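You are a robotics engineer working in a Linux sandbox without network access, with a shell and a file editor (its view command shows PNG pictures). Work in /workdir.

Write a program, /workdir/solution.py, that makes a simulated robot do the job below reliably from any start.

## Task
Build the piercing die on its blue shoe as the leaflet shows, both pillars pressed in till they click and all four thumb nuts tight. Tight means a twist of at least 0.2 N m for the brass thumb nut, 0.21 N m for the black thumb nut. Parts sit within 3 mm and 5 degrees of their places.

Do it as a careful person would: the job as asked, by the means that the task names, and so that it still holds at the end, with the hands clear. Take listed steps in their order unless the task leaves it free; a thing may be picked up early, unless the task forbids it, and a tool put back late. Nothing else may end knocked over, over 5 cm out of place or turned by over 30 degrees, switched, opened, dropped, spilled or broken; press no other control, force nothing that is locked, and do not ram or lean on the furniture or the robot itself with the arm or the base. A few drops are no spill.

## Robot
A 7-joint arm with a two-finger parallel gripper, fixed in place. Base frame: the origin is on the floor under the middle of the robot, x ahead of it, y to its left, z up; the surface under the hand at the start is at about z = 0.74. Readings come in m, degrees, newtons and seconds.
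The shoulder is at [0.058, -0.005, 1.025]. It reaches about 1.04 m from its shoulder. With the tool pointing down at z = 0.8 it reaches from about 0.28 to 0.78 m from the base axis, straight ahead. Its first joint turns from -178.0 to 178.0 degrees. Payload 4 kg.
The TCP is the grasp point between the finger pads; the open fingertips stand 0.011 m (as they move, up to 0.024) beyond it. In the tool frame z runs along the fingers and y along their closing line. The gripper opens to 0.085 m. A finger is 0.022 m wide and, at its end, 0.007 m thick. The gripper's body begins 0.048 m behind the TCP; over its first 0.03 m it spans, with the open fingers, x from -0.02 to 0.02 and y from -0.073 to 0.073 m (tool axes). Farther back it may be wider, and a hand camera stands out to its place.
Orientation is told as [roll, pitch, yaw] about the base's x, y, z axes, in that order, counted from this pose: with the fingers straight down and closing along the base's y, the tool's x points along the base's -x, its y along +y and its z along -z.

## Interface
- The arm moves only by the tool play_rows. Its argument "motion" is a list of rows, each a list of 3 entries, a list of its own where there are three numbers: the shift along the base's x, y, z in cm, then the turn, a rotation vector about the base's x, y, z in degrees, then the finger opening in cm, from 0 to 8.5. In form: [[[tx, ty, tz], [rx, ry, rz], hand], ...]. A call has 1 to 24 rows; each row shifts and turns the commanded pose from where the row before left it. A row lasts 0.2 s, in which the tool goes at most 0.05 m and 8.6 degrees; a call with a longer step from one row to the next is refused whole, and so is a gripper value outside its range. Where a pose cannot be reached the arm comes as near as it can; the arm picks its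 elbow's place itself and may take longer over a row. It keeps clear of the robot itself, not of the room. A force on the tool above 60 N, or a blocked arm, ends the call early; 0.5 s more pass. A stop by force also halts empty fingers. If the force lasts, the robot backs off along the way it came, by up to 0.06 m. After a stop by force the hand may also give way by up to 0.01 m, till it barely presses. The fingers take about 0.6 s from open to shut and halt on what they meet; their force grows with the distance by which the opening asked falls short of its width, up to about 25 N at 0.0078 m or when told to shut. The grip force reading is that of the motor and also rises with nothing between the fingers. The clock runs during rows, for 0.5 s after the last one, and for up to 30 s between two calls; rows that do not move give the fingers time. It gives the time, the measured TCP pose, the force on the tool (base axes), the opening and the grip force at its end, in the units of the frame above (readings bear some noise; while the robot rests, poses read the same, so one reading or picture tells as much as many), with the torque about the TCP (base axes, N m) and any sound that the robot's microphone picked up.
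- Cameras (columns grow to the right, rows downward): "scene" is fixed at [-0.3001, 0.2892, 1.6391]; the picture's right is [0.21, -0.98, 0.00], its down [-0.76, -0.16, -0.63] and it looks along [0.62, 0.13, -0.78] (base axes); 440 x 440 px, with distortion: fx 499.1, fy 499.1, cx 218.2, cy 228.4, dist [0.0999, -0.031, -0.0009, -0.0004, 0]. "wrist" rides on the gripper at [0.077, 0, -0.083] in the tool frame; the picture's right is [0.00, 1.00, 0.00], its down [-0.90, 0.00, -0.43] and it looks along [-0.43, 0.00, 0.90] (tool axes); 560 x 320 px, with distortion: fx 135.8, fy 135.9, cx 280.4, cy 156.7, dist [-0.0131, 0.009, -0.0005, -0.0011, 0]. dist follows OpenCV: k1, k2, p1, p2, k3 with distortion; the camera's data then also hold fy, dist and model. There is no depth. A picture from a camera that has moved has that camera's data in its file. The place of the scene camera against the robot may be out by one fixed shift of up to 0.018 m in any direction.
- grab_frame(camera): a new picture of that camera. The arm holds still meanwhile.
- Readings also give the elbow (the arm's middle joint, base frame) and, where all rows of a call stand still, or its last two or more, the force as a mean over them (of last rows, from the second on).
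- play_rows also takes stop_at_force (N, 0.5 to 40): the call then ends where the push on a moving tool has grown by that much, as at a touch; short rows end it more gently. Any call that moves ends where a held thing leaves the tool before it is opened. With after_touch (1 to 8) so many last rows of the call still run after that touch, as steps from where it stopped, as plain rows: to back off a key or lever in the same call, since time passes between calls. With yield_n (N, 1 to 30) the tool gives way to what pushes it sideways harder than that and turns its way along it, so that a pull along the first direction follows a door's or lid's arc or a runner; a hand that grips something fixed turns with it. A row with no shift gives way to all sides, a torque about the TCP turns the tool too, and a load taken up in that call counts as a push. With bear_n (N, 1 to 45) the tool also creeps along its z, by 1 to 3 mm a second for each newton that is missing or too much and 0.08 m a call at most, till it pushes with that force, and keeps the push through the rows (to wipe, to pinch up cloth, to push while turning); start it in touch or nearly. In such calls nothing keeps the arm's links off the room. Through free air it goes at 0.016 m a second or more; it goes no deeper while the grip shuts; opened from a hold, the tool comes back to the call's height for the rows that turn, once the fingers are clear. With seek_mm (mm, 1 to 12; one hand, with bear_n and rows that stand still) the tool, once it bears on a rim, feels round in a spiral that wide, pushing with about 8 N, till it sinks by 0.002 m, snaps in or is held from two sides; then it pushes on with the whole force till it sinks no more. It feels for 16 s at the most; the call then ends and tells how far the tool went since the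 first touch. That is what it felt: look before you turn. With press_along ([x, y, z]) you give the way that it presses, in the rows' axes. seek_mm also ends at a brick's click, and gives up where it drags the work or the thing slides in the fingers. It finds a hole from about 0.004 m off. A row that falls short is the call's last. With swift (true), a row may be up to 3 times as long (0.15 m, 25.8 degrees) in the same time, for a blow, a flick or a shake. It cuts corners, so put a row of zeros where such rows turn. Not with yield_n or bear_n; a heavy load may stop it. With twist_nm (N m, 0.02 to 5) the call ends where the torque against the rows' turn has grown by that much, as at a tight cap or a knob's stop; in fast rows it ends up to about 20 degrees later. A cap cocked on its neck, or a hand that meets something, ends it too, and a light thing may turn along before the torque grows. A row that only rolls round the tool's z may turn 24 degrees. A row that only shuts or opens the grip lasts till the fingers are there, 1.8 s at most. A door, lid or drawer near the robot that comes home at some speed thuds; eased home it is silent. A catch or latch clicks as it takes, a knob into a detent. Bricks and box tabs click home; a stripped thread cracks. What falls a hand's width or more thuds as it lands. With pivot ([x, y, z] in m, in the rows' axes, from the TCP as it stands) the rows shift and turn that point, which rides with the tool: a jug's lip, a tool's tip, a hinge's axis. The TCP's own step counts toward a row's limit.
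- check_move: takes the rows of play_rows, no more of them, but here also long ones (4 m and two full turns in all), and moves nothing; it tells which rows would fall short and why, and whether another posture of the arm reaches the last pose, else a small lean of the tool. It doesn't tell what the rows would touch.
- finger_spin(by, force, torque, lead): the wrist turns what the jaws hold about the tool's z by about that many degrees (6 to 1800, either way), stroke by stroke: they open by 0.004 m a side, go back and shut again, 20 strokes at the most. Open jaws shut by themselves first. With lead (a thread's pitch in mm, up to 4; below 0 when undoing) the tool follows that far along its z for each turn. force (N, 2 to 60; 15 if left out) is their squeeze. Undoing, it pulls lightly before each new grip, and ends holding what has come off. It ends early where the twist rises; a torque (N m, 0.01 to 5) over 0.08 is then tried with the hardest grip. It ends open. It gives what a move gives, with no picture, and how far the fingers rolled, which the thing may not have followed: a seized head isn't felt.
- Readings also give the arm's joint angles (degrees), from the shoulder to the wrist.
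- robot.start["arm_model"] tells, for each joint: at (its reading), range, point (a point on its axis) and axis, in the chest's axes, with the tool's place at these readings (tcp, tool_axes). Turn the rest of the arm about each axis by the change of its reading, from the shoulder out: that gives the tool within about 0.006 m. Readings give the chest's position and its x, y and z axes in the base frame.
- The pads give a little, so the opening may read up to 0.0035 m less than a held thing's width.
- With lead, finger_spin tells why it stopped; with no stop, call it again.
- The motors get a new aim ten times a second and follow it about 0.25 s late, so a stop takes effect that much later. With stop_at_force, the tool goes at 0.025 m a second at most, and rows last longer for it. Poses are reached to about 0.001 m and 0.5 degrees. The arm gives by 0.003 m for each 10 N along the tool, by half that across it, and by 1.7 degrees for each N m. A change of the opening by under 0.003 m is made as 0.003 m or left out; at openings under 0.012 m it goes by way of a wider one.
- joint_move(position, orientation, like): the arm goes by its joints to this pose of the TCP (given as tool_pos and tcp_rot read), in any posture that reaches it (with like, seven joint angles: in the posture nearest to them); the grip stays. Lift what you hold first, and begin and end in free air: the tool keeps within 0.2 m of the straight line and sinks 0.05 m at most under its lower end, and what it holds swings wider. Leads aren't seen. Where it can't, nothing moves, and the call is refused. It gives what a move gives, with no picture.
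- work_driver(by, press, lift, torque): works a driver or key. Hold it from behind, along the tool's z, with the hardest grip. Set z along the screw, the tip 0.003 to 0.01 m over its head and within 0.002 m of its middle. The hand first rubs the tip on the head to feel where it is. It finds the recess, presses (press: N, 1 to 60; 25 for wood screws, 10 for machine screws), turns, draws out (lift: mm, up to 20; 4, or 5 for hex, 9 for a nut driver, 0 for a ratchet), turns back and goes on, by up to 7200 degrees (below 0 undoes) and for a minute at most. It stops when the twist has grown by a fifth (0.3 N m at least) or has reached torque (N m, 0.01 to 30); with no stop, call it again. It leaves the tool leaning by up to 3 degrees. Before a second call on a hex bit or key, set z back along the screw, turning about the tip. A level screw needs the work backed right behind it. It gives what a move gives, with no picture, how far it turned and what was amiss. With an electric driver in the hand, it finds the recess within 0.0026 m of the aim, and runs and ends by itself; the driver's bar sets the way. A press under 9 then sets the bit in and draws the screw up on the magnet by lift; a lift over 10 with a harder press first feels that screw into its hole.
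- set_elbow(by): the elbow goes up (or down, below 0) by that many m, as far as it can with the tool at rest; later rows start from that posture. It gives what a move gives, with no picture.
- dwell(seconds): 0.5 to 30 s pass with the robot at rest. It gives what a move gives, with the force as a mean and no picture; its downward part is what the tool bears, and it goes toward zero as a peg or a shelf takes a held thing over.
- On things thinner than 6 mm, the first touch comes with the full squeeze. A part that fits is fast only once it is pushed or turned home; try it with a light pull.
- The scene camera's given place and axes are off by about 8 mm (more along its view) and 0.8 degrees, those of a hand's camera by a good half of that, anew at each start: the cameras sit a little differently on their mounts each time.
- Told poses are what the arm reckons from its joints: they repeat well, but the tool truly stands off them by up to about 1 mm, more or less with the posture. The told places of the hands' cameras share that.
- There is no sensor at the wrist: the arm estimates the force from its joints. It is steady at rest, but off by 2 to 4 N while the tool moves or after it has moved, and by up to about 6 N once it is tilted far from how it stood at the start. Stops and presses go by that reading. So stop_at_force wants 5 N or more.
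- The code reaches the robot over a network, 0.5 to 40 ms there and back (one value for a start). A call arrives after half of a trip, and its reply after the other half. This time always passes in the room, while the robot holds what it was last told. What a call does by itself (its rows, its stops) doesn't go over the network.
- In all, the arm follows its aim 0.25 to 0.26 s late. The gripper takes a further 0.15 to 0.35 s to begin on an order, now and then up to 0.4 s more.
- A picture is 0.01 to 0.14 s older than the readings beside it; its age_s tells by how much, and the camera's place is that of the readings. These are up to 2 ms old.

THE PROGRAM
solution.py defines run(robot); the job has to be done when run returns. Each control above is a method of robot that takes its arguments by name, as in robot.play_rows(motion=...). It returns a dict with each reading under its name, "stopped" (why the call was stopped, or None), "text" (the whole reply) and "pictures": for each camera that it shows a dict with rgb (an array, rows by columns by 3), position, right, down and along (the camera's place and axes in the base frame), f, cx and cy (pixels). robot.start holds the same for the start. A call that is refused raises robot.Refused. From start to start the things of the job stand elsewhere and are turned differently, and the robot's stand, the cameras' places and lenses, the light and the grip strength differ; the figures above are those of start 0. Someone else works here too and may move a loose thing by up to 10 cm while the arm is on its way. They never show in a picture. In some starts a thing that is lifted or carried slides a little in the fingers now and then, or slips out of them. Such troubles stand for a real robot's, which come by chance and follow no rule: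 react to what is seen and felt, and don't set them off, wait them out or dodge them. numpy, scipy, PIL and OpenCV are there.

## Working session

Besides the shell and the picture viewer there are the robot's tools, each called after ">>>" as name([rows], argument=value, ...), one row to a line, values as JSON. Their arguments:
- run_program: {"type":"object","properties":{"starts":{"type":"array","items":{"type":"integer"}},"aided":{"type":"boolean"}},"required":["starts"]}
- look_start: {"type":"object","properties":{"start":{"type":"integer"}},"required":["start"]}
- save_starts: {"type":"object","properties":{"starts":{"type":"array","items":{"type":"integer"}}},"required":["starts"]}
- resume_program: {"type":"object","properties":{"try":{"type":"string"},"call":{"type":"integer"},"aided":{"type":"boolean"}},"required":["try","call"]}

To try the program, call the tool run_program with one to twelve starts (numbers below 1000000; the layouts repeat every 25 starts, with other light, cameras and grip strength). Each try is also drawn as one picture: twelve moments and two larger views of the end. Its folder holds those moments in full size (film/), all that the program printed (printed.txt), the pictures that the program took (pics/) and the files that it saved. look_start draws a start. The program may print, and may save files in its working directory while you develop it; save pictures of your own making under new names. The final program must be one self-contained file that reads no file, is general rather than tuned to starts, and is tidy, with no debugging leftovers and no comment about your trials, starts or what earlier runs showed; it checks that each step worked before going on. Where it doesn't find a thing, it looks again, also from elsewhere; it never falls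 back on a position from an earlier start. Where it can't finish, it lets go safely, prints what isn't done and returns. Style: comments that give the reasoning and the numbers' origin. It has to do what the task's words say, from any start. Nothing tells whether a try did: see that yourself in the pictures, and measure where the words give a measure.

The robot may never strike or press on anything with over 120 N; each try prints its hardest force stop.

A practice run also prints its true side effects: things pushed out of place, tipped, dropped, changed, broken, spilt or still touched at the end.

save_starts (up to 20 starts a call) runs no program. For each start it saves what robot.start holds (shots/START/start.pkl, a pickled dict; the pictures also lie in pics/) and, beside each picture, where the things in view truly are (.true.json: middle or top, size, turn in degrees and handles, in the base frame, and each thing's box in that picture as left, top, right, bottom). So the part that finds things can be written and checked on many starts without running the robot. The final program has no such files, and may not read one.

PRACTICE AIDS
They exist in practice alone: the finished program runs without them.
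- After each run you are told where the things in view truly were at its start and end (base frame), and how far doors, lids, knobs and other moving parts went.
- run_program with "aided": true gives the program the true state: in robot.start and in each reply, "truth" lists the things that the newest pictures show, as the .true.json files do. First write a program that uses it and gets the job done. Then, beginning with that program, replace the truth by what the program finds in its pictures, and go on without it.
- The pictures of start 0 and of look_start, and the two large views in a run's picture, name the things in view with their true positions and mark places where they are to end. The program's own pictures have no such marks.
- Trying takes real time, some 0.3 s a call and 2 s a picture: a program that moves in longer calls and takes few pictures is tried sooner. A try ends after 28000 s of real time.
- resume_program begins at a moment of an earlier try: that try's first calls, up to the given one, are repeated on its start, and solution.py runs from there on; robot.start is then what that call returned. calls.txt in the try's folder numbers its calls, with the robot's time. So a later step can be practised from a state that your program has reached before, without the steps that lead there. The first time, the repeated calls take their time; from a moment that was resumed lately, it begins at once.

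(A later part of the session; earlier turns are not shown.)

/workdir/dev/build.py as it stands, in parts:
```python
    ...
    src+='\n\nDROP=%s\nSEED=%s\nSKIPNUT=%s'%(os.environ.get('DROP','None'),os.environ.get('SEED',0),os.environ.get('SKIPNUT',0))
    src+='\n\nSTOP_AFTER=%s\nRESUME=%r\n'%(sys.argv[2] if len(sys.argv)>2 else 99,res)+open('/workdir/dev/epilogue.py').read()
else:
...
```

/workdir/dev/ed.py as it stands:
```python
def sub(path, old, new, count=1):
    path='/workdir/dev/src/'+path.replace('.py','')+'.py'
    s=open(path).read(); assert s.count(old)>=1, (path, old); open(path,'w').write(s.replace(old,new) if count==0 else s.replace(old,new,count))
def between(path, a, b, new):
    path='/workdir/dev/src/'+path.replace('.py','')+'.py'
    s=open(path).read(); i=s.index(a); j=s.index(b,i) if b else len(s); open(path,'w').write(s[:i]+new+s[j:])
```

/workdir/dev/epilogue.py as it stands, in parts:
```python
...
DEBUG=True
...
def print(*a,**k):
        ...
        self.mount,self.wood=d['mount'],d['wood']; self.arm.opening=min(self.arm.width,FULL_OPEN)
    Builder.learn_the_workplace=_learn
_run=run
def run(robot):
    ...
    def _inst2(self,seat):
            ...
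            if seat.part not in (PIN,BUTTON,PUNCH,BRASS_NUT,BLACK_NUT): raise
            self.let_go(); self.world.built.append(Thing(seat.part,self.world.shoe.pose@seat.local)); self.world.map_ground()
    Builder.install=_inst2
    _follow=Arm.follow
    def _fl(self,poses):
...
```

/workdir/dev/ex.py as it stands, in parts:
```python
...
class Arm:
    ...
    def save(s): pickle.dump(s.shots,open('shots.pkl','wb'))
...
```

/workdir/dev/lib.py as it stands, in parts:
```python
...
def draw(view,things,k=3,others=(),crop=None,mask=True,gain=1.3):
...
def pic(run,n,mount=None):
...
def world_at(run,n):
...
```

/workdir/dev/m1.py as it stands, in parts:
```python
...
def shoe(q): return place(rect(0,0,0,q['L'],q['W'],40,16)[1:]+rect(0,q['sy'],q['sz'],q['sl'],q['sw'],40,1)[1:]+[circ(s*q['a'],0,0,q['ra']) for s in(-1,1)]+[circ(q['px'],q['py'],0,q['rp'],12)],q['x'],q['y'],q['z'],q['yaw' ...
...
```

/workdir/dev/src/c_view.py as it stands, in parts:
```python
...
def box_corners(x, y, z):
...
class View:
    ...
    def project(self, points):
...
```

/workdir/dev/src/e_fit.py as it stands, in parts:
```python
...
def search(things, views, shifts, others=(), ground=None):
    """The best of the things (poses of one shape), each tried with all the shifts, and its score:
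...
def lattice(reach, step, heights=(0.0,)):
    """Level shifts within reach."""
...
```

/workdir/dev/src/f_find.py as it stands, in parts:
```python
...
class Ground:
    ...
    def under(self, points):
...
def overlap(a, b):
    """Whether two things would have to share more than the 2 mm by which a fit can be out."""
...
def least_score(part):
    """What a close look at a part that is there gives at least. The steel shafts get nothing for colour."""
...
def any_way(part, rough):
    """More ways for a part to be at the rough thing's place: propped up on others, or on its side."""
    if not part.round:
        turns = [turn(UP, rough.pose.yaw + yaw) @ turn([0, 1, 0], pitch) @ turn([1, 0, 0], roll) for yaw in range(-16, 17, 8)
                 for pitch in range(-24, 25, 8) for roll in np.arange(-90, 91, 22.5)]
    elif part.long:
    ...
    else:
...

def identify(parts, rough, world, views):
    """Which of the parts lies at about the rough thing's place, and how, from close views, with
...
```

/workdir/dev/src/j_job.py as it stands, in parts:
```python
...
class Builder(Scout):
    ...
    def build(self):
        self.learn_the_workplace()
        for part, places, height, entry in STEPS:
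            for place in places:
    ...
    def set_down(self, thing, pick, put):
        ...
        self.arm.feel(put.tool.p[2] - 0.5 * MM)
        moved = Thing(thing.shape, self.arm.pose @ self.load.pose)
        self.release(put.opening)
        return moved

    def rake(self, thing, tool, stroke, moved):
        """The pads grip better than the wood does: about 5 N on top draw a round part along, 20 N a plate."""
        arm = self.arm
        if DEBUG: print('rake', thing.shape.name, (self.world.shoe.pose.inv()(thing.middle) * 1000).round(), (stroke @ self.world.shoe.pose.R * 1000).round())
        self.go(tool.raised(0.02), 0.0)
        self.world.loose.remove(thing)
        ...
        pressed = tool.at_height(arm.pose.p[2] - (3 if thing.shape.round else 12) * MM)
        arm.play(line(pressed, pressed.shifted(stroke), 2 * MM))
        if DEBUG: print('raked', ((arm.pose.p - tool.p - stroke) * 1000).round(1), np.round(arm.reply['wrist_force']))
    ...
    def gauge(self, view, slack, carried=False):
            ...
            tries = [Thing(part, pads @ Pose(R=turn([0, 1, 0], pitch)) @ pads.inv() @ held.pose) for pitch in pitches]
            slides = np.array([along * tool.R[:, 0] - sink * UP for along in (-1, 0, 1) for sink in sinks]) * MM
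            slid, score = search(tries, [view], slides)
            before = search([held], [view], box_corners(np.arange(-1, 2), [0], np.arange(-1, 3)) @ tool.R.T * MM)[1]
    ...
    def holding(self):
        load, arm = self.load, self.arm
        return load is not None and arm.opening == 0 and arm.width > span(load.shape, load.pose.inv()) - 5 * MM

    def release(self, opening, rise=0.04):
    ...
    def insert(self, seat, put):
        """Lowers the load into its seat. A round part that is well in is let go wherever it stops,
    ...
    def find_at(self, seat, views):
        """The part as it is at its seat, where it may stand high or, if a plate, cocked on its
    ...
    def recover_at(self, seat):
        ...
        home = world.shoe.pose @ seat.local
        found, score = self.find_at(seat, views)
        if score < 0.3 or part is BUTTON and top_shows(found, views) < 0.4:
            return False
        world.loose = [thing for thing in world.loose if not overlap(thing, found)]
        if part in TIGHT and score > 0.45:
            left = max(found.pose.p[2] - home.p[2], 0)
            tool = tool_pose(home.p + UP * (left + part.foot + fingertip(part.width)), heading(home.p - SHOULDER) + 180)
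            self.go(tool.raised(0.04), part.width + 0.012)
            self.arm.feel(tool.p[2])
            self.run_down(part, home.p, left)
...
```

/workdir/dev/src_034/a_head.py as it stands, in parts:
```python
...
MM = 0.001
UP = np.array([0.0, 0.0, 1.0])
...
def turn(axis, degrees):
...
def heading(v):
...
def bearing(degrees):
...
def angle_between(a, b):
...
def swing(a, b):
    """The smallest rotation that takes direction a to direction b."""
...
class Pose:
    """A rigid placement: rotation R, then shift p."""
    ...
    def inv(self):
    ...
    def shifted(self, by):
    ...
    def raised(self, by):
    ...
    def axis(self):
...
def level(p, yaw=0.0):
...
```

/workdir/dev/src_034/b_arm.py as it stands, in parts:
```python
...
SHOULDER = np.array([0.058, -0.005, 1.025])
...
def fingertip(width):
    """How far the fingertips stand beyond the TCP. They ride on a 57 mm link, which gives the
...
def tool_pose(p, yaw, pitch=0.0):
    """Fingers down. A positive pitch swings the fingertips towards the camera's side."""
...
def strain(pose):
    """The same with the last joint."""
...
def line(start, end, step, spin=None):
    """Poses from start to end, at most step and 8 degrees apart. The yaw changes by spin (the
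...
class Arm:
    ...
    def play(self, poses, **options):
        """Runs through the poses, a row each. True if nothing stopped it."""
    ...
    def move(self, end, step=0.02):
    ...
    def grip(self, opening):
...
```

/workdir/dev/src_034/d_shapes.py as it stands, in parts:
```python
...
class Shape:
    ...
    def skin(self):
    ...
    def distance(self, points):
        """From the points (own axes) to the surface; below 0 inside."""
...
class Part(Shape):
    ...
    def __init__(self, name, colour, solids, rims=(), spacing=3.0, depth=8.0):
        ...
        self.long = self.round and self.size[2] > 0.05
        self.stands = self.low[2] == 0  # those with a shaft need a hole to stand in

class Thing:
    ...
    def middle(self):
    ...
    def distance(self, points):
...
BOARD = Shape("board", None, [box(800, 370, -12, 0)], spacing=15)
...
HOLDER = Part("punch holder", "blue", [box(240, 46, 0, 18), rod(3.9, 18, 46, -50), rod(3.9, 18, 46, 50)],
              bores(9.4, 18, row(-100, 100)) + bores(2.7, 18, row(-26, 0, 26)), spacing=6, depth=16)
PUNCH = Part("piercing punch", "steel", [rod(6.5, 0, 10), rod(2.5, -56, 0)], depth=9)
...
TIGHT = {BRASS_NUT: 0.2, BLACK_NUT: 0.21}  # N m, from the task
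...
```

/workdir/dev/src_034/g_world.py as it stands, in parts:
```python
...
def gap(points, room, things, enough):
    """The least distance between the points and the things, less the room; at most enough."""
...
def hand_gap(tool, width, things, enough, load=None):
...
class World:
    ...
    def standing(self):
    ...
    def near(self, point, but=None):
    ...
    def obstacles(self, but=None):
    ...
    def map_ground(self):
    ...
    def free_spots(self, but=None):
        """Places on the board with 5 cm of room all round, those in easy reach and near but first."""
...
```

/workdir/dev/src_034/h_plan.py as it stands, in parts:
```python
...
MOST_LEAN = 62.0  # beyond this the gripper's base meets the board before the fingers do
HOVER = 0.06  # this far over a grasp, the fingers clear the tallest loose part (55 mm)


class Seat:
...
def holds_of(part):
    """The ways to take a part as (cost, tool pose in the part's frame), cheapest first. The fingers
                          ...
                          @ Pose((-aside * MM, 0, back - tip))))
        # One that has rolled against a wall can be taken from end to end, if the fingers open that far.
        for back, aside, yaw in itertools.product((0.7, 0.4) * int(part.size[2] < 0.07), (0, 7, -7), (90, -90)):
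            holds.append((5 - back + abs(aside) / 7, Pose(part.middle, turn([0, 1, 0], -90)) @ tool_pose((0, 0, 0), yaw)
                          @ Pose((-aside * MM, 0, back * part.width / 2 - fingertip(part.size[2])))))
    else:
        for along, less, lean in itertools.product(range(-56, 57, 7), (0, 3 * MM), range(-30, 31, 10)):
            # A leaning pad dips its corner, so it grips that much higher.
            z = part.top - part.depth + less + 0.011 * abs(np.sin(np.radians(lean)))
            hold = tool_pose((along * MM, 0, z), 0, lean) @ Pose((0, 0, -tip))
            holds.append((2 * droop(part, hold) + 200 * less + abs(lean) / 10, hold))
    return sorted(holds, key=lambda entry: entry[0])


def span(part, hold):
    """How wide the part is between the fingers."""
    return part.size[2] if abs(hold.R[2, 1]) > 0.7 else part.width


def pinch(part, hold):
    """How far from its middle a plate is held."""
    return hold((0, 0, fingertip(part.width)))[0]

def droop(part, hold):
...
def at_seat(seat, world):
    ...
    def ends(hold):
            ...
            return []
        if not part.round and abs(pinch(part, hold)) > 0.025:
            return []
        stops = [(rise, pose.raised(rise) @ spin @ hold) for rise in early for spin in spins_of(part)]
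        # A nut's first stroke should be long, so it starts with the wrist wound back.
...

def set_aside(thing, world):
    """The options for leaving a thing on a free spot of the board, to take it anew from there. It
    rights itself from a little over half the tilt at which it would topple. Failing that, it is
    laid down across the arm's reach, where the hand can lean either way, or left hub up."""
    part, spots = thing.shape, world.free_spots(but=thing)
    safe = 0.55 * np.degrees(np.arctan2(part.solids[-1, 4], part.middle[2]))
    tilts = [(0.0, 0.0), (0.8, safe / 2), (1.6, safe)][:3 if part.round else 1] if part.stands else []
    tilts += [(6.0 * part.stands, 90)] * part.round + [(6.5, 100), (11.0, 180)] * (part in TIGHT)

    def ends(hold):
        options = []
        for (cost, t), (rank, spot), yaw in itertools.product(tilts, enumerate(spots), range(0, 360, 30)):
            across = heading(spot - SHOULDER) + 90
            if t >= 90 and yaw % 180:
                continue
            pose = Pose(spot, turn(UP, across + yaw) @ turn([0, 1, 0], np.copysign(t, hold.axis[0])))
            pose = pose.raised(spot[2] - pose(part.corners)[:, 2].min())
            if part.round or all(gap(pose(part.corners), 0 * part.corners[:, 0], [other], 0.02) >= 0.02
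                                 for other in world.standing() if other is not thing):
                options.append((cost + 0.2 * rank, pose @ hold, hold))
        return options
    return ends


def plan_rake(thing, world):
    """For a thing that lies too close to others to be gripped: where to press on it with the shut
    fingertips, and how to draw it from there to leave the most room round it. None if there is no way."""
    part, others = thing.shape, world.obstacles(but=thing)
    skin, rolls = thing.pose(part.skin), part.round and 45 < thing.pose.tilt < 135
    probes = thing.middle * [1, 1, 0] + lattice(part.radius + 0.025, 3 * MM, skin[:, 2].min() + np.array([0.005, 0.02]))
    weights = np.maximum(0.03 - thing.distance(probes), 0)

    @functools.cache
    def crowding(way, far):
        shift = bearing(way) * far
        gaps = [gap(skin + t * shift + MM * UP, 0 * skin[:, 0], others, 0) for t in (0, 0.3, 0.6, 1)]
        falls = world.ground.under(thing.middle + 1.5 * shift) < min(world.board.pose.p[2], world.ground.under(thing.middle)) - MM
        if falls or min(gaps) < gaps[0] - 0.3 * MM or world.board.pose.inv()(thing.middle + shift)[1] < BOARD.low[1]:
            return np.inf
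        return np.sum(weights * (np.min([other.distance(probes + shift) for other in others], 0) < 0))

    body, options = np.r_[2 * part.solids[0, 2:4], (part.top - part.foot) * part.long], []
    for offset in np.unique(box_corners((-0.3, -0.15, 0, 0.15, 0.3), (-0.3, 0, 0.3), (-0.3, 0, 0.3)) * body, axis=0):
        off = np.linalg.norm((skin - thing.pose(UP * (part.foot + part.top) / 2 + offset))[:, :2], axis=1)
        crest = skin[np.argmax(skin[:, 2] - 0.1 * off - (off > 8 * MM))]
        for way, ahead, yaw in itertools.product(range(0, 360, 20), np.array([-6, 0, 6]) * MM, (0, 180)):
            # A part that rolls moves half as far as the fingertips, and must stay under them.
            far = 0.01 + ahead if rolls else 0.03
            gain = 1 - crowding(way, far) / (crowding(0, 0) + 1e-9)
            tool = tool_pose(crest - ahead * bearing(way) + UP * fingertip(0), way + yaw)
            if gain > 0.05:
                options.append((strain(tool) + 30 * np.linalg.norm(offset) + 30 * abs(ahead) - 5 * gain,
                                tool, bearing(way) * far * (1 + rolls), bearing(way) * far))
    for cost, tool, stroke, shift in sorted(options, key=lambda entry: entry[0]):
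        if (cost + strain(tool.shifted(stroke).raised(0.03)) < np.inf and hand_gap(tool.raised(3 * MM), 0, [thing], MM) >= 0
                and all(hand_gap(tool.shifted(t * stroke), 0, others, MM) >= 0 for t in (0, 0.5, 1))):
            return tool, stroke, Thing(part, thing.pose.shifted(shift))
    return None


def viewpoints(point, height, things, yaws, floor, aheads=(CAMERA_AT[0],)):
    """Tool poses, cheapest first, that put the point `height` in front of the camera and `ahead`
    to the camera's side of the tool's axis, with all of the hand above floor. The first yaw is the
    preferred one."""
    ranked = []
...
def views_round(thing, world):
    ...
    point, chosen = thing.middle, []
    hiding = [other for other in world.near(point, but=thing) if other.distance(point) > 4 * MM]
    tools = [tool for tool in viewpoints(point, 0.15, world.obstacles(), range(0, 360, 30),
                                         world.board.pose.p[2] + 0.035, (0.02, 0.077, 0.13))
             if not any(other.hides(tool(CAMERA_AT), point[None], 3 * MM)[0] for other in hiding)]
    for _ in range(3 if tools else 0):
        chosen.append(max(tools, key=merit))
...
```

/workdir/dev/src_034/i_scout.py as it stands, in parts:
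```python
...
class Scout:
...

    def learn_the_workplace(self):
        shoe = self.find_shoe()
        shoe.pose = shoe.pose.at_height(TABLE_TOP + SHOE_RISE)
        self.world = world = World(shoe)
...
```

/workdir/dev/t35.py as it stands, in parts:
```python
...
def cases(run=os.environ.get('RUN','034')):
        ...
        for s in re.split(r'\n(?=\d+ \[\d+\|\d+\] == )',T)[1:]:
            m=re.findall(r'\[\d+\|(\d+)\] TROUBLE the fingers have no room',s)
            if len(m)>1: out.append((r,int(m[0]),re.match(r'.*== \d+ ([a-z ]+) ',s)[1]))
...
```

View /workdir/tmp/m.png

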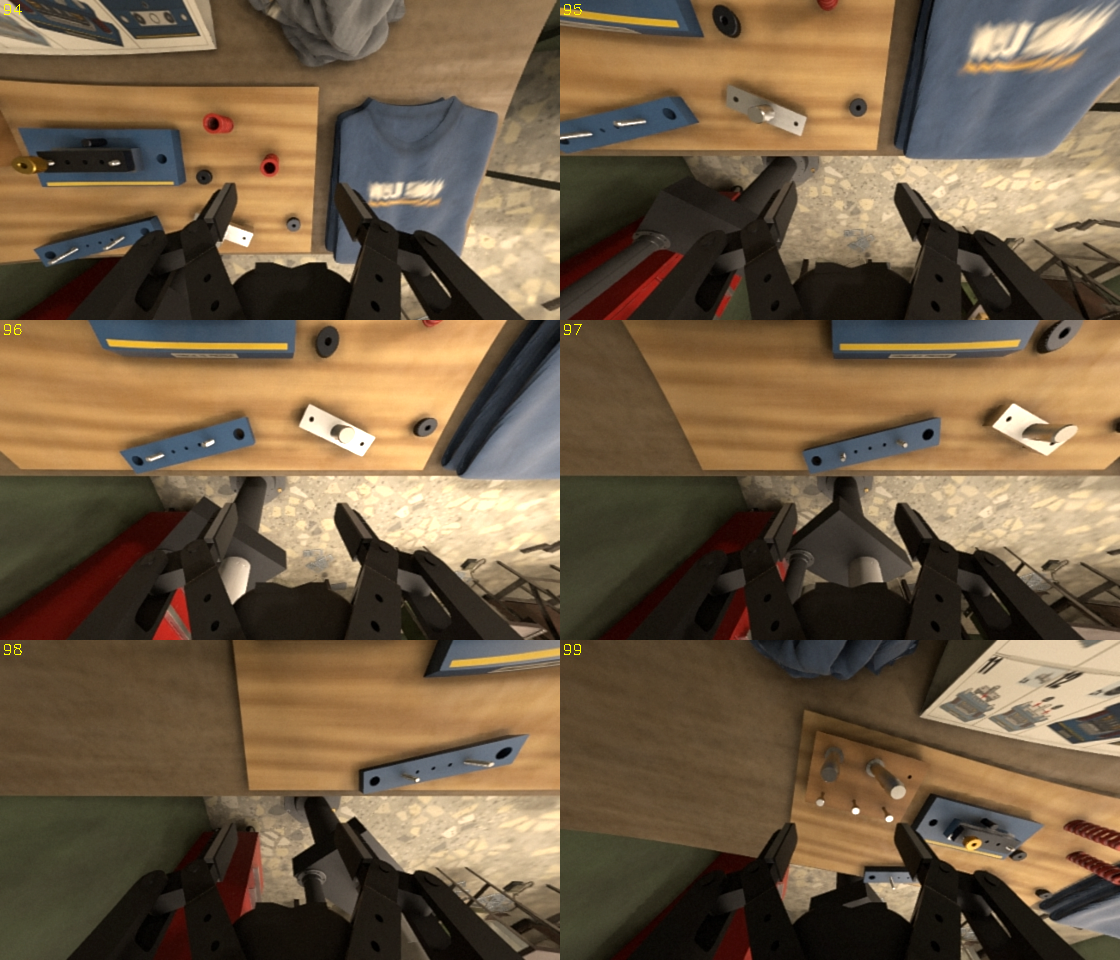

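```bash
cd /workdir/dev; grep -B3 -A2 -E "60 N|force on the tool (above|rose)|blocked" ../runs/034_start68/log.txt | sed 's/array//g; s/  */ /g' | cut -c1-170 | head -12; python3 - <<'E'
from ed import *
between('h_plan','''        # One that has rolled against a wall''','''    else:
        for along''','''        # One that has rolled against a wall can be taken from end to end, if the fingers open that
        # far, and a punch also by its shaft, as long as the pads stay off its head.
        for back, aside, yaw in itertools.product((0.7, 0.4) * int(part.size[2] < 0.07), (0, 7, -7), (90, -90)):
            holds.append((5 - back + abs(aside) / 7, Pose(part.middle, turn([0, 1, 0], -90)) @ tool_pose((0, 0, 0), yaw)
                          @ Pose((-aside * MM, 0, back * part.width / 2 - fingertip(part.size[2])))))
        for down, aside, lean in itertools.product((0.018, 0.03, 0.042) * (part is PUNCH), (0, 7, -7), range(-140, 141, 10)):
            hold = tool_pose(-UP * down, 0, lean) @ Pose((-aside * MM, 0, 1.5 * MM - fingertip(SHAFT)))
            if abs(lean) >= 40 and hand_gap(hold, SHAFT + 3 * MM, [Thing(part, Pose())], MM) >= 0:
                holds.append((4 + 20 * down + abs(aside) / 7, hold))
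''')
sub('h_plan','''            holds.append((2 * droop(part, hold) + 200 * less + abs(lean) / 10, hold))
''','''            holds.append((2 * droop(part, hold) + 200 * less + abs(lean) / 10, hold))
        # One that has fallen on its side is taken across its thickness.
        for along, yaw, lean in itertools.product((0, 25, -25), (0, 180), (0, 15, -15)):
            hold = (Pose((along * MM, 0, part.top / 2), turn([1, 0, 0], 90))
                    @ tool_pose(UP * (part.width / 2 - 0.014), yaw, lean) @ Pose((0, 0, -fingertip(part.top))))
            holds.append((3 + 2 * droop(part, hold) + abs(lean) / 10, hold))
''')
between('h_plan','def span(part, hold):','def pinch','''def span(part, hold):
    """How wide the part is between the fingers."""
    if abs(hold.R[2, 1]) > 0.7:
        return part.size[2] if part.round else part.top
    return SHAFT if part is PUNCH and hold(UP * fingertip(0))[2] < -8 * MM else part.width


''')
sub('h_plan','''HOVER = 0.06  # this far over a grasp, the fingers clear the tallest loose part (55 mm)
''','''HOVER = 0.06  # this far over a grasp, the fingers clear the tallest loose part (55 mm)
SHAFT = 2 * PUNCH.solids[-1, 4]
''')
sub('h_plan','''        if not part.round and abs(pinch(part, hold)) > 0.025:
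            return []
''','''        if span(part, hold) != part.width or not part.round and abs(pinch(part, hold)) > 0.025:
            return []
''')
between('h_plan','def set_aside','def plan_rake','''def set_aside(thing, world):
    """The options for leaving a thing on a free spot of the board, to take it anew from there. A
    round part rights itself from a little over half the tilt at which it would topple. Failing
    that, it is laid down across the arm's reach, where the hand can lean either way, or left hub
    up. A plate that is held by its side is stood on a long edge, from which it falls flat."""
    part, spots = thing.shape, world.free_spots(but=thing)
    topples = np.degrees(np.arctan2(part.solids[-1, 4] if part.round else part.width / 2, part.centre[2]))
    tilts = [(0.0, 0.0), (0.8, 0.275 * topples), (1.6, 0.55 * topples)] * part.stands
    tilts += [(6.0 * part.stands, 90)] + [(6.5, 100), (11.0, 180)] * (part in TIGHT)

    def turns(hold):
        if part.round:
            return [(cost, turn([0, 1, 0], np.copysign(tilt, hold.axis[0]))) for cost, tilt in tilts]
        tilt = 0 if span(part, hold) == part.width else 0.7 * topples
        return [(0.0, turn([1, 0, 0], np.copysign(tilt, -hold.axis[1])))]

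    def ends(hold):
        options = []
        for (cost, R), (rank, spot), yaw in itertools.product(turns(hold), enumerate(spots), range(0, 360, 30)):
            if R[2, 2] < 0.1 and yaw % 180:
                continue
            pose = Pose(spot, turn(UP, heading(spot - SHOULDER) + 90 + yaw) @ R)
            pose = pose.raised(spot[2] - pose(part.corners)[:, 2].min())
            if part.round or all(gap(pose(part.skin), 0 * part.skin[:, 0], [other], 0.02) >= 0.02
                                 for other in world.standing() if other is not thing):
                options.append((cost + 0.2 * rank, pose @ hold, hold))
        return options
    return ends


''')
sub('f_find','for roll in np.arange(-90, 91, 22.5)]','for roll in (-125, *np.arange(-90, 91, 22.5), 125)]')
sub('f_find','"""More ways for a part to be at the rough thing\'s place: propped up on others, or on its side."""','"""More ways for a part to be at the rough thing\'s place: propped up on others, on its side or,\n    the holder, rolled on till its studs bear."""')
sub('j_job','''arm.width > span(load.shape, load.pose.inv()) - 5 * MM''','''arm.width > span(load.shape, load.pose.inv()) - 4 * MM''')
sub('j_job','''        moved = Thing(thing.shape, self.arm.pose @ self.load.pose)
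        self.release(put.opening)
''','''        moved = Thing(thing.shape, self.arm.pose @ self.load.pose)
        if not thing.shape.round and moved.pose.tilt > 20:
            # One finger is under the plate, and is drawn out lengthwise to let it down.
            self.arm.grip(put.opening)
            self.arm.move(self.arm.aim @ Pose(-0.03 * UP), 3 * MM)
            foot = min(moved.pose(thing.shape.corners), key=lambda corner: corner[2])
            moved.pose = Pose(foot, swing(moved.pose.axis, UP)) @ Pose(-foot) @ moved.pose
        self.release(put.opening)
''')
sub('j_job','''        found, score = self.find_at(seat, views)
        if score < 0.3 or''','''        found, score = self.find_at(seat, views)
        if part in TIGHT:
            # A nut can also land on its stud askew or hub up.
            askew, rival = identify([part], Thing(part, home.raised(seat.entry / 2)), world, views)
            if DEBUG: print('askew', round(rival, 2), round(askew.pose.tilt), ((askew.middle - home.p) * 1000).round())
            if rival > max(score + 0.03, least_score(part)) and (askew.pose.tilt > 8 or not overlap(askew, found)):
                world.loose = [thing for thing in world.loose if not overlap(thing, askew)] + [askew]
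                return False
        if score < 0.3 or''')
E
sed -n 60,93p src/d_shapes.py; python3 t43.py
```

```text
1174 [622|158] aim [0.4 0.5 1.1] -0.05 0.87 [(0.0)]
1174 [622|158] seated 0.2 [-0.5 0. 30. ] 2.9
1174 [622|158] rake punch holder [ 18. -153. 1.] [ 3. 30. 0.]
1188 [628|158] < play_rows None stopped in row 5: the force on the tool passed its limit at 60 N (the readings are from after the stop); the commanded pose is now the mea
1189 [628|158] raked [-21.6 -16.9 0.1] [-2. 1. -1.]
1204 [636|161] study punch holder -> ('punch holder', (0.54), ([ 18.9, -149. , 1. ]), (89.7), -83)

class Shape:
    """Upright boxes and rods in a thing's own axes, with the rims of its holes."""

    def __init__(self, name, colour, solids, rims=(), spacing=3.0):
        self.name, self.colour = name, colour
        self.solids, self.spacing = np.array(solids), spacing * MM
        self.round = bool(self.solids[:, 4].all())
        reach = self.solids[:, 2:4] + self.solids[:, 4:5]
        self.low = np.r_[(self.solids[:, :2] - reach).min(0), self.solids[:, 5].min()]
        self.high = np.r_[(self.solids[:, :2] + reach).max(0), self.solids[:, 6].max()]
        self.middle = (self.low + self.high) / 2
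        self.size = self.high - self.low
        self.radius = np.linalg.norm(self.size) / 2
        lines = [ring_points(s, z, self.spacing) for s in self.solids for z in s[5:]]
        lines += [ring_points(rim, rim[5], min(self.spacing, 3 * MM)) for rim in rims]
        for x, y, hx, hy, _, low, high in self.solids[self.solids[:, 4] == 0]:
            lines += [line_points(corner + low * UP, corner + high * UP, self.spacing)
                      for corner in box_corners((x - hx, x + hx), (y - hy, y + hy), (0,))]
        self.points, self.tangents = (np.vstack(part) for part in zip(*lines))

    def skin(self):
        return np.vstack([skin_points(solid, 5 * MM) for solid in self.solids])

    def corners(self):
        """The points that it can rest on."""
        return np.vstack([ring_points(solid, z, 4 * MM)[0] for solid in self.solids
                          for z in np.linspace(*solid[5:], 2 + int((solid[6] - solid[5]) / 0.012) * self.round)])

    def distance(self, points):
        """From the points (own axes) to the surface; below 0 inside."""
        nearest = np.infTraceback (most recent call last):
  File "/workdir/dev/t43.py", line 10, in <module>
    p=plan_carry(t,w,set_aside(t,w),.04)
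                     ~~~~~~~~~^^^^^
  File "/workdir/dev/src/h_plan.py", line 183, in set_aside
    tilts = [(0.0, 0.0), (0.8, 0.275 * topples), (1.6, 0.55 * topples)] * part.stands
            ~~~~~~~~~~~~~~~~~~~~~~~~~~~~~~~~~~~~~~~~~~~~~~~~~~~~~~~~~~~~^~~~~~~~~~~~~
TypeError: can't multiply sequence by non-int of type 'numpy.bool'
```

```bash
cd /workdir/dev; python3 - <<'E'
from ed import *
sub('d_shapes','self.stands = self.low[2] == 0 ','self.stands = bool(self.low[2] == 0) ')
sub('j_job','arm.play(line(pressed, pressed.shifted(stroke), 2 * MM))','arm.play(line(pressed, pressed.shifted(stroke), 2 * MM), stop_at_force=35)')
E
python3 t43.py; RUN=031 python3 t43.py; cat > t47.py <<'E'
"""identify + plan at a logged study: t47 RUN PIC(after study)"""
from lib import *
r,n=sys.argv[1],int(sys.argv[2]); w=world_at(r,n-1); V=[pic(r,k) for k in range(n-3,n)]
t=[t for t in world_at(r,n).loose if t.shape is HOLDER][0]
w.loose=[o for o in w.loose if o.shape is not HOLDER]
rough=Thing(HOLDER,level(t.pose.p*[1,1,0]+UP*w.board.pose.p[2],t.pose.yaw))
t,s=identify([HOLDER],rough,w,V); print(round(s,2),(w.shoe.pose.inv()(t.middle)*1000).round(),round(t.pose.tilt)); w.loose.append(t)
p=plan_carry(t,w,set_aside(t,w),.04); print(p and [(round(x.cost,1),round(angle_between(x.tool.axis,-UP)),x.opening) for x in p], p and (p[1].tool@p[1].hold.inv()).tilt)
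E
python3 t47.py 034_start62 191; python3 t47.py 034_start62 206; grep study ../runs/034_start68/log.txt | grep holder | head -2;  python3 t47.py 034_start68 $(grep study ../runs/034_start68/log.txt | grep holder | head -1 | sed 's/.*|\([0-9]*\)\].*/\1/')
```

```text
65 piercing punch aside90e SEAT 8 s
70 piercing punch aside90e SEAT 10 s
71 piercing punch NONE 7 s
73 piercing punch NONE 14 s
50 die block rake[ 25. -17.] SEAT 2 s
52 stop pin aside90e SEAT 6 s
52 stripper plate rake[30.  3.] rake[30.  3.] aside0 SEAT 5 s
53 black thumb nut rake[30.  5.] NONE 22 s
55 stop pin aside90e SEAT 11 s
55 brass thumb nut aside100 aside27 SEAT 23 s
55 black thumb nut aside90 aside29 SEAT 17 s
56 stop pin aside90e SEAT 11 s
58 brass thumb nut aside13 SEAT 4 s
58 brass thumb nut aside100 aside27 SEAT 22 s
58 brass thumb nut aside13 SEAT 4 s
58 brass thumb nut aside100 aside27 SEAT 21 s
60 punch holder rake[ 10. -28.] SEAT 1 s
0.49 [  10. -158.    1.] 90
[(np.float64(0.1), 0, np.float64(0.032)), (np.float64(0.7), 42, np.float64(0.026000000000000002))] 48.04056441145976
919 [522|128] study punch holder -> ('punch holder', (0.46), array([ 21.5, -94.2,   9.5]), (55.2), 90)
958 [536|131] study punch holder -> ('punch holder', (0.48), array([  20.2, -120.7,    9.6]), (55.1), 87)Traceback (most recent call last):
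  File "/workdir/dev/t47.py", line 4, in <module>
    t=[t for t in world_at(r,n).loose if t.shape is HOLDER][0]
      ~~~~~~~~~~~~~~~~~~~~~~~~~~~~~~~~~~~~~~~~~~~~~~~~~~~~~^^^
IndexError: list index out of range
Traceback (most recent call last):
  File "/workdir/dev/t47.py", line 4, in <module>
    t=[t for t in world_at(r,n).loose if t.shape is HOLDER][0]
      ~~~~~~~~~~~~~~~~~~~~~~~~~~~~~~~~~~~~~~~~~~~~~~~~~~~~~^^^
IndexError: list index out of range
```

```bash
cd /workdir/dev; cat > t47.py <<'E'
"""identify + plan at a logged study: t47 RUN PIC(after study) x y yaw"""
from lib import *
r,n=sys.argv[1],int(sys.argv[2]); w=world_at(r,n-1); V=[pic(r,k) for k in range(n-3,n)]
x,y,yaw=map(float,sys.argv[3:6])
w.loose=[o for o in w.loose if o.shape is not HOLDER]
rough=Thing(HOLDER,w.shoe.pose@level((x*MM,y*MM,-.022),yaw))
t,s=identify([HOLDER],rough,w,V); print(round(s,2),(w.shoe.pose.inv()(t.middle)*1000).round(),round(t.pose.tilt)); w.loose.append(t)
p=plan_carry(t,w,set_aside(t,w),.04); print(p and [(round(float(x.cost),1),round(angle_between(x.tool.axis,-UP))) for x in p], p and (p[1].tool@p[1].hold.inv()).tilt)
save(grid([draw(v,[t],3,crop=(t.middle,70)) for v in V],3))
E
python3 t47.py 034_start68 128 21 -98 0; python3 t47.py 034_start62 191 1 -100 3
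```

```text
0.58 [  21. -117.   -7.] 125
None None
0.6 [   2. -119.   -7.] 125
[(0.6, 35), (0.7, 42)] 48.04056441145976
```

View /workdir/tmp/m.png

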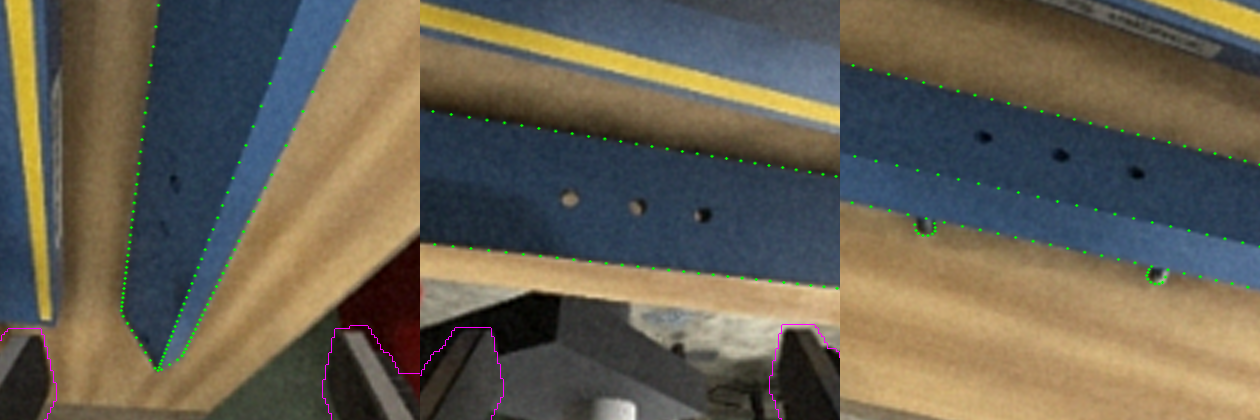

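```bash
cd /workdir/dev; cat > t48.py <<'E'
from lib import *
ims=[]
for a in sys.argv[1:]:
    r,n,name=a.split(':'); n=int(n); w=world_at(r,n); t=[t for t in w.loose if name in t.shape.name][-1]
    L=open(f'../runs/{r}/log.txt').read().splitlines()
    import re
    k=[int(re.search(r'\|(\d+)\]',l)[1]) for l in L if 'study' in l and name in l and str((w.shoe.pose.inv()(t.middle)*1000).round(1)) [1:6].strip() in l.replace(',','')]
    k=[x for x in k if x<=n][-1]
    for j in range(k-3,k): ims.append(draw(pic(r,j),[t],3,crop=(t.middle,60)))
save(grid(ims,3))
E
python3 t48.py 034_start71:180:punch 034_start73:277:punch
```

```text
(no output)
```

View /workdir/tmp/m.png

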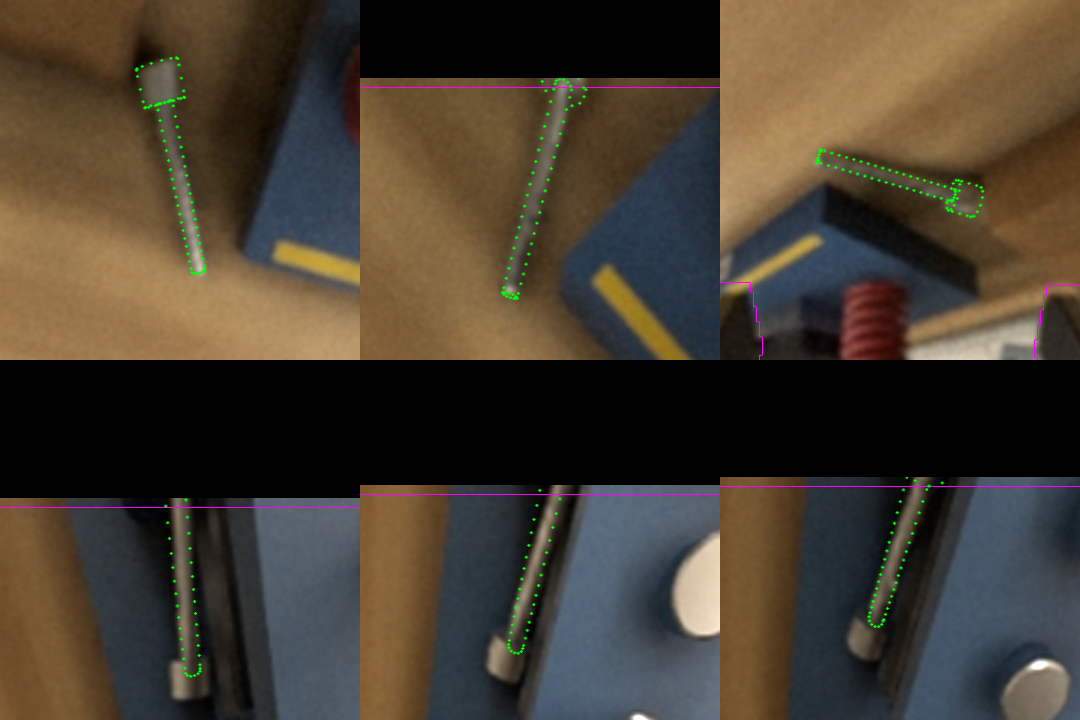

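```bash
cd /workdir/dev; python3 - <<'E'
from ed import *
between('h_plan','def plan_rake','def viewpoints','''def plan_rake(thing, world):
    """For a thing that lies too close to others to be gripped: where to press on it with the shut
    fingertips, and how to draw it from there to leave the most room round it. None if there is no way."""
    part, others, skin = thing.shape, world.obstacles(but=thing), thing.pose(thing.shape.skin)
    probes = thing.middle * [1, 1, 0] + lattice(part.radius + 0.025, 3 * MM, skin[:, 2].min() + np.array([0.005, 0.02]))
    weights = np.maximum(0.03 - thing.distance(probes), 0)

    def crowding(shift):
        gaps = [gap(skin + t * shift + MM * UP, 0 * skin[:, 0], others, 0) for t in (0, 0.3, 0.6, 1)]
        falls = world.ground.under(thing.middle + 1.5 * shift) < min(world.board.pose.p[2], world.ground.under(thing.middle)) - MM
        if falls or min(gaps) < gaps[0] - 0.3 * MM or world.board.pose.inv()(thing.middle + shift)[1] < BOARD.low[1]:
            return np.inf
        return 1e-9 + np.sum(weights * (np.min([other.distance(probes + shift) for other in others], 0) < 0))

    crests, body = [], np.r_[2 * part.solids[0, 2:4], part.size[2] * part.long]
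    for offset in np.unique(box_corners((-0.3, -0.15, 0, 0.15, 0.3), (-0.3, 0, 0.3), (-0.3, 0, 0.3)) * body, axis=0):
        off = np.linalg.norm((skin - thing.pose(part.centre + offset))[:, :2], axis=1)
        crests.append((30 * np.linalg.norm(offset), skin[np.argmax(skin[:, 2] - 0.1 * off - (off > 8 * MM))]))
    options, now = [], crowding(np.zeros(3))
    for way in heading(thing.pose.axis if part.round else thing.pose.R[:, 0]) + np.arange(0, 360, 22.5):
        # A part that rolls moves half as far as the fingertips, and must stay under them.
        along = bearing(way) @ thing.pose.axis
        rolls = part.round and 45 < thing.pose.tilt < 135 and abs(along) < 0.7
        for ahead in np.array([-6, 0, 6]) * MM:
            shift = bearing(way) * (0.01 + ahead if rolls else 0.03)
            # A holder that leans on its studs comes up on its side when it is drawn away from them.
            gain = 1 - crowding(shift) / now - along * (part is HOLDER and thing.pose.tilt > 100)
            for (cost, crest), yaw, pitch in itertools.product(crests * int(gain > 0.05), range(0, 360, 90 + 90 * rolls),
                                                               (0,) if rolls else (0, 25, -25)):
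                # Leaning fingertips bear on their lower edge.
                tool = tool_pose(crest - ahead * bearing(way), way + yaw, pitch) @ Pose((0.011 * np.sign(pitch), 0, -fingertip(0)))
                options.append((strain(tool) + cost + 30 * abs(ahead) + abs(pitch) / 25 - 5 * gain, tool, shift * (1 + rolls), shift))
    for cost, tool, stroke, shift in sorted(options, key=lambda entry: entry[0]):
        if (cost + strain(tool.shifted(stroke).raised(0.03)) < np.inf and hand_gap(tool.raised(3 * MM), 0, [thing], MM) >= 0
                and all(hand_gap(tool.shifted(t * stroke), 0, others, MM) >= 0 for t in (0, 0.5, 1))):
            return tool, stroke, Thing(part, thing.pose.shifted(shift))
    return None


''')
sub('h_plan','''    hiding = [other for other in world.near(point, but=thing) if other.distance(point) > 4 * MM]
    tools = [tool for tool in viewpoints(point, 0.15, world.obstacles(), range(0, 360, 30),
                                         world.board.pose.p[2] + 0.035, (0.02, 0.077, 0.13))
''','''    hiding = [other for other in world.near(point, but=thing) if other.distance(point) > 4 * MM]
    # The picture ends 0.14 m from the tool's axis, and the fingers come into it on the axis.
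    aheads = (0.02, 0.065, 0.1) if thing.shape.long else (0.02, 0.077, 0.13)
    tools = [tool for tool in viewpoints(point, 0.15, world.obstacles(), range(0, 360, 30), world.board.pose.p[2] + 0.035, aheads)
''')
E
python3 - <<'E'
import sys; sys.path.insert(0,'/workdir/dev')
from lib import *
for p in (25,-25): t=tool_pose((0,0,0),0,p); print(p,t.R[:,0].round(2),t.axis.round(2))
v=pic('034_start73',270)
for a in (-.03,0,.02,.077,.1,.13,.14,.15): print(a,v.project(v.tool((a,0,.15-.083))).round())
E
python3 t43.py; RUN=031 python3 t43.py
```

```text
25 [-0.91  0.    0.42] [-0.42  0.   -0.91]
-25 [-0.91  0.   -0.42] [ 0.42  0.   -0.91]
-0.03 [283. 181.]
0 [283. 161.]
0.02 [284. 145.]
0.077 [284.  91.]
0.1 [284.  63.]
0.13 [285.  19.]
0.14 [285.   1.]
0.15 [285. -18.]
65 piercing punch aside90e SEAT 8 s
70 piercing punch aside90e SEAT 9 s
71 piercing punch rake[  3. -30.] aside90e SEAT 16 s
73 piercing punch NONE 14 s
50 die block rake[-22. -20.] SEAT 2 s
52 stop pin aside90e SEAT 8 s
52 stripper plate rake[30.  3.] rake[30.  3.] aside0 SEAT 8 s
53 black thumb nut rake[-29.   8.] NONE 24 s
55 stop pin aside90e SEAT 10 s
55 brass thumb nut aside100 aside27 SEAT 23 s
55 black thumb nut aside90 aside29 SEAT 18 s
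56 stop pin aside90e SEAT 10 s
58 brass thumb nut aside13 SEAT 3 s
58 brass thumb nut aside100 aside27 SEAT 19 s
58 brass thumb nut aside13 SEAT 4 s
58 brass thumb nut aside100 aside27 SEAT 23 s
60 punch holder rake[ 11. -28.] SEAT 2 s
```

```bash
cd /workdir/dev; RUN=031 python3 t35.py | grep 53; RUN=031 python3 - <<'E'
from t35 import *
import collections
r,n,name=[c for c in cases() if c[0].endswith('53')][0]
w=world_at(r,n); t=[t for t in w.loose if t.shape.name==name][0]
print(t.middle.round(3), heading(t.pose.axis), heading(t.middle))
for k in range(2):
    part=t.shape; others=w.obstacles(but=t); C=collections.Counter(); ok=[]
    for cost,hold in holds_of(part):
        for frame in frames_of(t):
            for spin in spins_of(part):
                tool=frame@spin@hold
                if angle_between(tool.axis,-UP)>MOST_LEAN: continue
                if max(strain(tool),strain(tool.raised(HOVER)))==np.inf: C['reach']+=1; continue
                b=[o.shape.name for o in others if hand_gap(tool,span(part,hold)+.007,[o],MM)<0]
                if b: C[','.join(sorted(set(b)))]+=1
                elif hand_gap(tool,span(part,hold)+.007,[t],MM)<0: C['self']+=1
                else: C['OK']+=1; ok.append((round(cost,1),round(angle_between(hold.axis,-UP)),round(span(part,hold)*1000)))
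    print(C['OK'],C.most_common(6),sorted(set(ok))[:20])
    p=plan_rake(t,w)
    if p: t.pose=p[2].pose
E
```

```text
031_start53 178 black thumb nut [182. 123. -20.] 2 -38 [(33, 'leaflet'), (74, 'shoe')]
031_start58 163 brass thumb nut [  79. -243.  -22.] 53 -89 [(54, 'punch holder'), (158, 'shank plate')]
031_start58 251 brass thumb nut [  79. -243.  -22.] 53 -89 [(54, 'punch holder'), (158, 'shank plate')]
[ 0.638 -0.262  0.754] -127.69162950277631 -22.325238914014406
0 [('reach', 1895), ('board', 1721), ('board,leaflet', 317), ('board,table', 259), ('board,leaflet,table', 92), ('board,shoe,table', 39)] []
0 [('reach', 1865), ('board', 1527), ('board,leaflet', 466), ('board,table', 203), ('board,leaflet,table', 104), ('board,punch holder,shank plate', 37)] []
```

```bash
cd /workdir/dev; python3 - <<'E'
from ed import *
sub('i_scout','''    def learn_the_workplace(self):
        shoe''','''    def learn_the_workplace(self):
        """Finds the shoe, the leaflet, the board and the rack, and returns the views of the board."""
        shoe''')
sub('i_scout','''        world.map_ground()
        self.sort_out(views)
''','''        world.map_ground()
        return views
''')
sub('j_job','''        self.learn_the_workplace()
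''','''        self.sort_out(self.learn_the_workplace())
''')
s=open('epilogue.py').read()
s=s.replace('''    Builder.learn_the_workplace=_learn
''','''        self.sort_out=lambda views: self.__dict__.pop('sort_out')
    Builder.learn_the_workplace=_learn
''')
open('epilogue.py','w').write(s)
E
sed -n '/^if DROP/,$p' epilogue.py; cp -r src src_036; cd ..; DROP='{"*":.4,"stop pin":.3,"die button":.15,"piercing punch":.33,"die spring":.15,"punch holder":.7,"guide pillar":.3}' SEED=3 SKIPNUT=1 python3 dev/build.py dev
```

```text
if DROP:
    _rng=np.random.default_rng([int(os.getcwd().split('start')[-1]),SEED]); _ARMED=[False]
    _inst0=Builder.install
    def _inst2(self,seat):
        _ARMED[0]=_rng.random()<DROP.get(seat.part.name,DROP.get('*',0))
        try: _inst0(self,seat)
        except Trouble as t:
            print('FAILED',seat.part.name,t); builtins.print('FAILED',seat.part.name,t)
            if seat.part not in (PIN,BUTTON,PUNCH,BRASS_NUT,BLACK_NUT): raise
            self.let_go(); self.world.built.append(Thing(seat.part,self.world.shoe.pose@seat.local)); self.world.map_ground()
    Builder.install=_inst2
    _follow=Arm.follow
    def _fl(self,poses):
        b=_B[0]
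        if _ARMED[0] and b.load is not None and b.at_seat and len(poses)>5:
            _ARMED[0]=False; k=int(_rng.integers(0,len(poses)-3)); lo=max(k-12,0)
            if lo: self.play(poses[:lo])
            rows,_=self._rows(poses[lo:k+4])
            for r in rows[k-lo:]: r[2]=(b.load.shape.width+0.016)*100
            self._note(self.robot.play_rows(motion=rows)); print('INJECT',k,len(poses),(b.world.shoe.pose.inv()(self.pose.p)*1000).round()); self.grip(0.0)
            raise Trouble('injected')
        return _follow(self,poses)
    Arm.follow=_fl
if SKIPNUT:
    def _rd(self,part,axis,left): self.release(part.width+6*MM)
    Builder.run_down=_rd
    _settle=Builder.settle
    Builder.settle=lambda self,seat,found: 0.0 if seat.part in TIGHT else _settle(self,seat,found)
2384 lines
```

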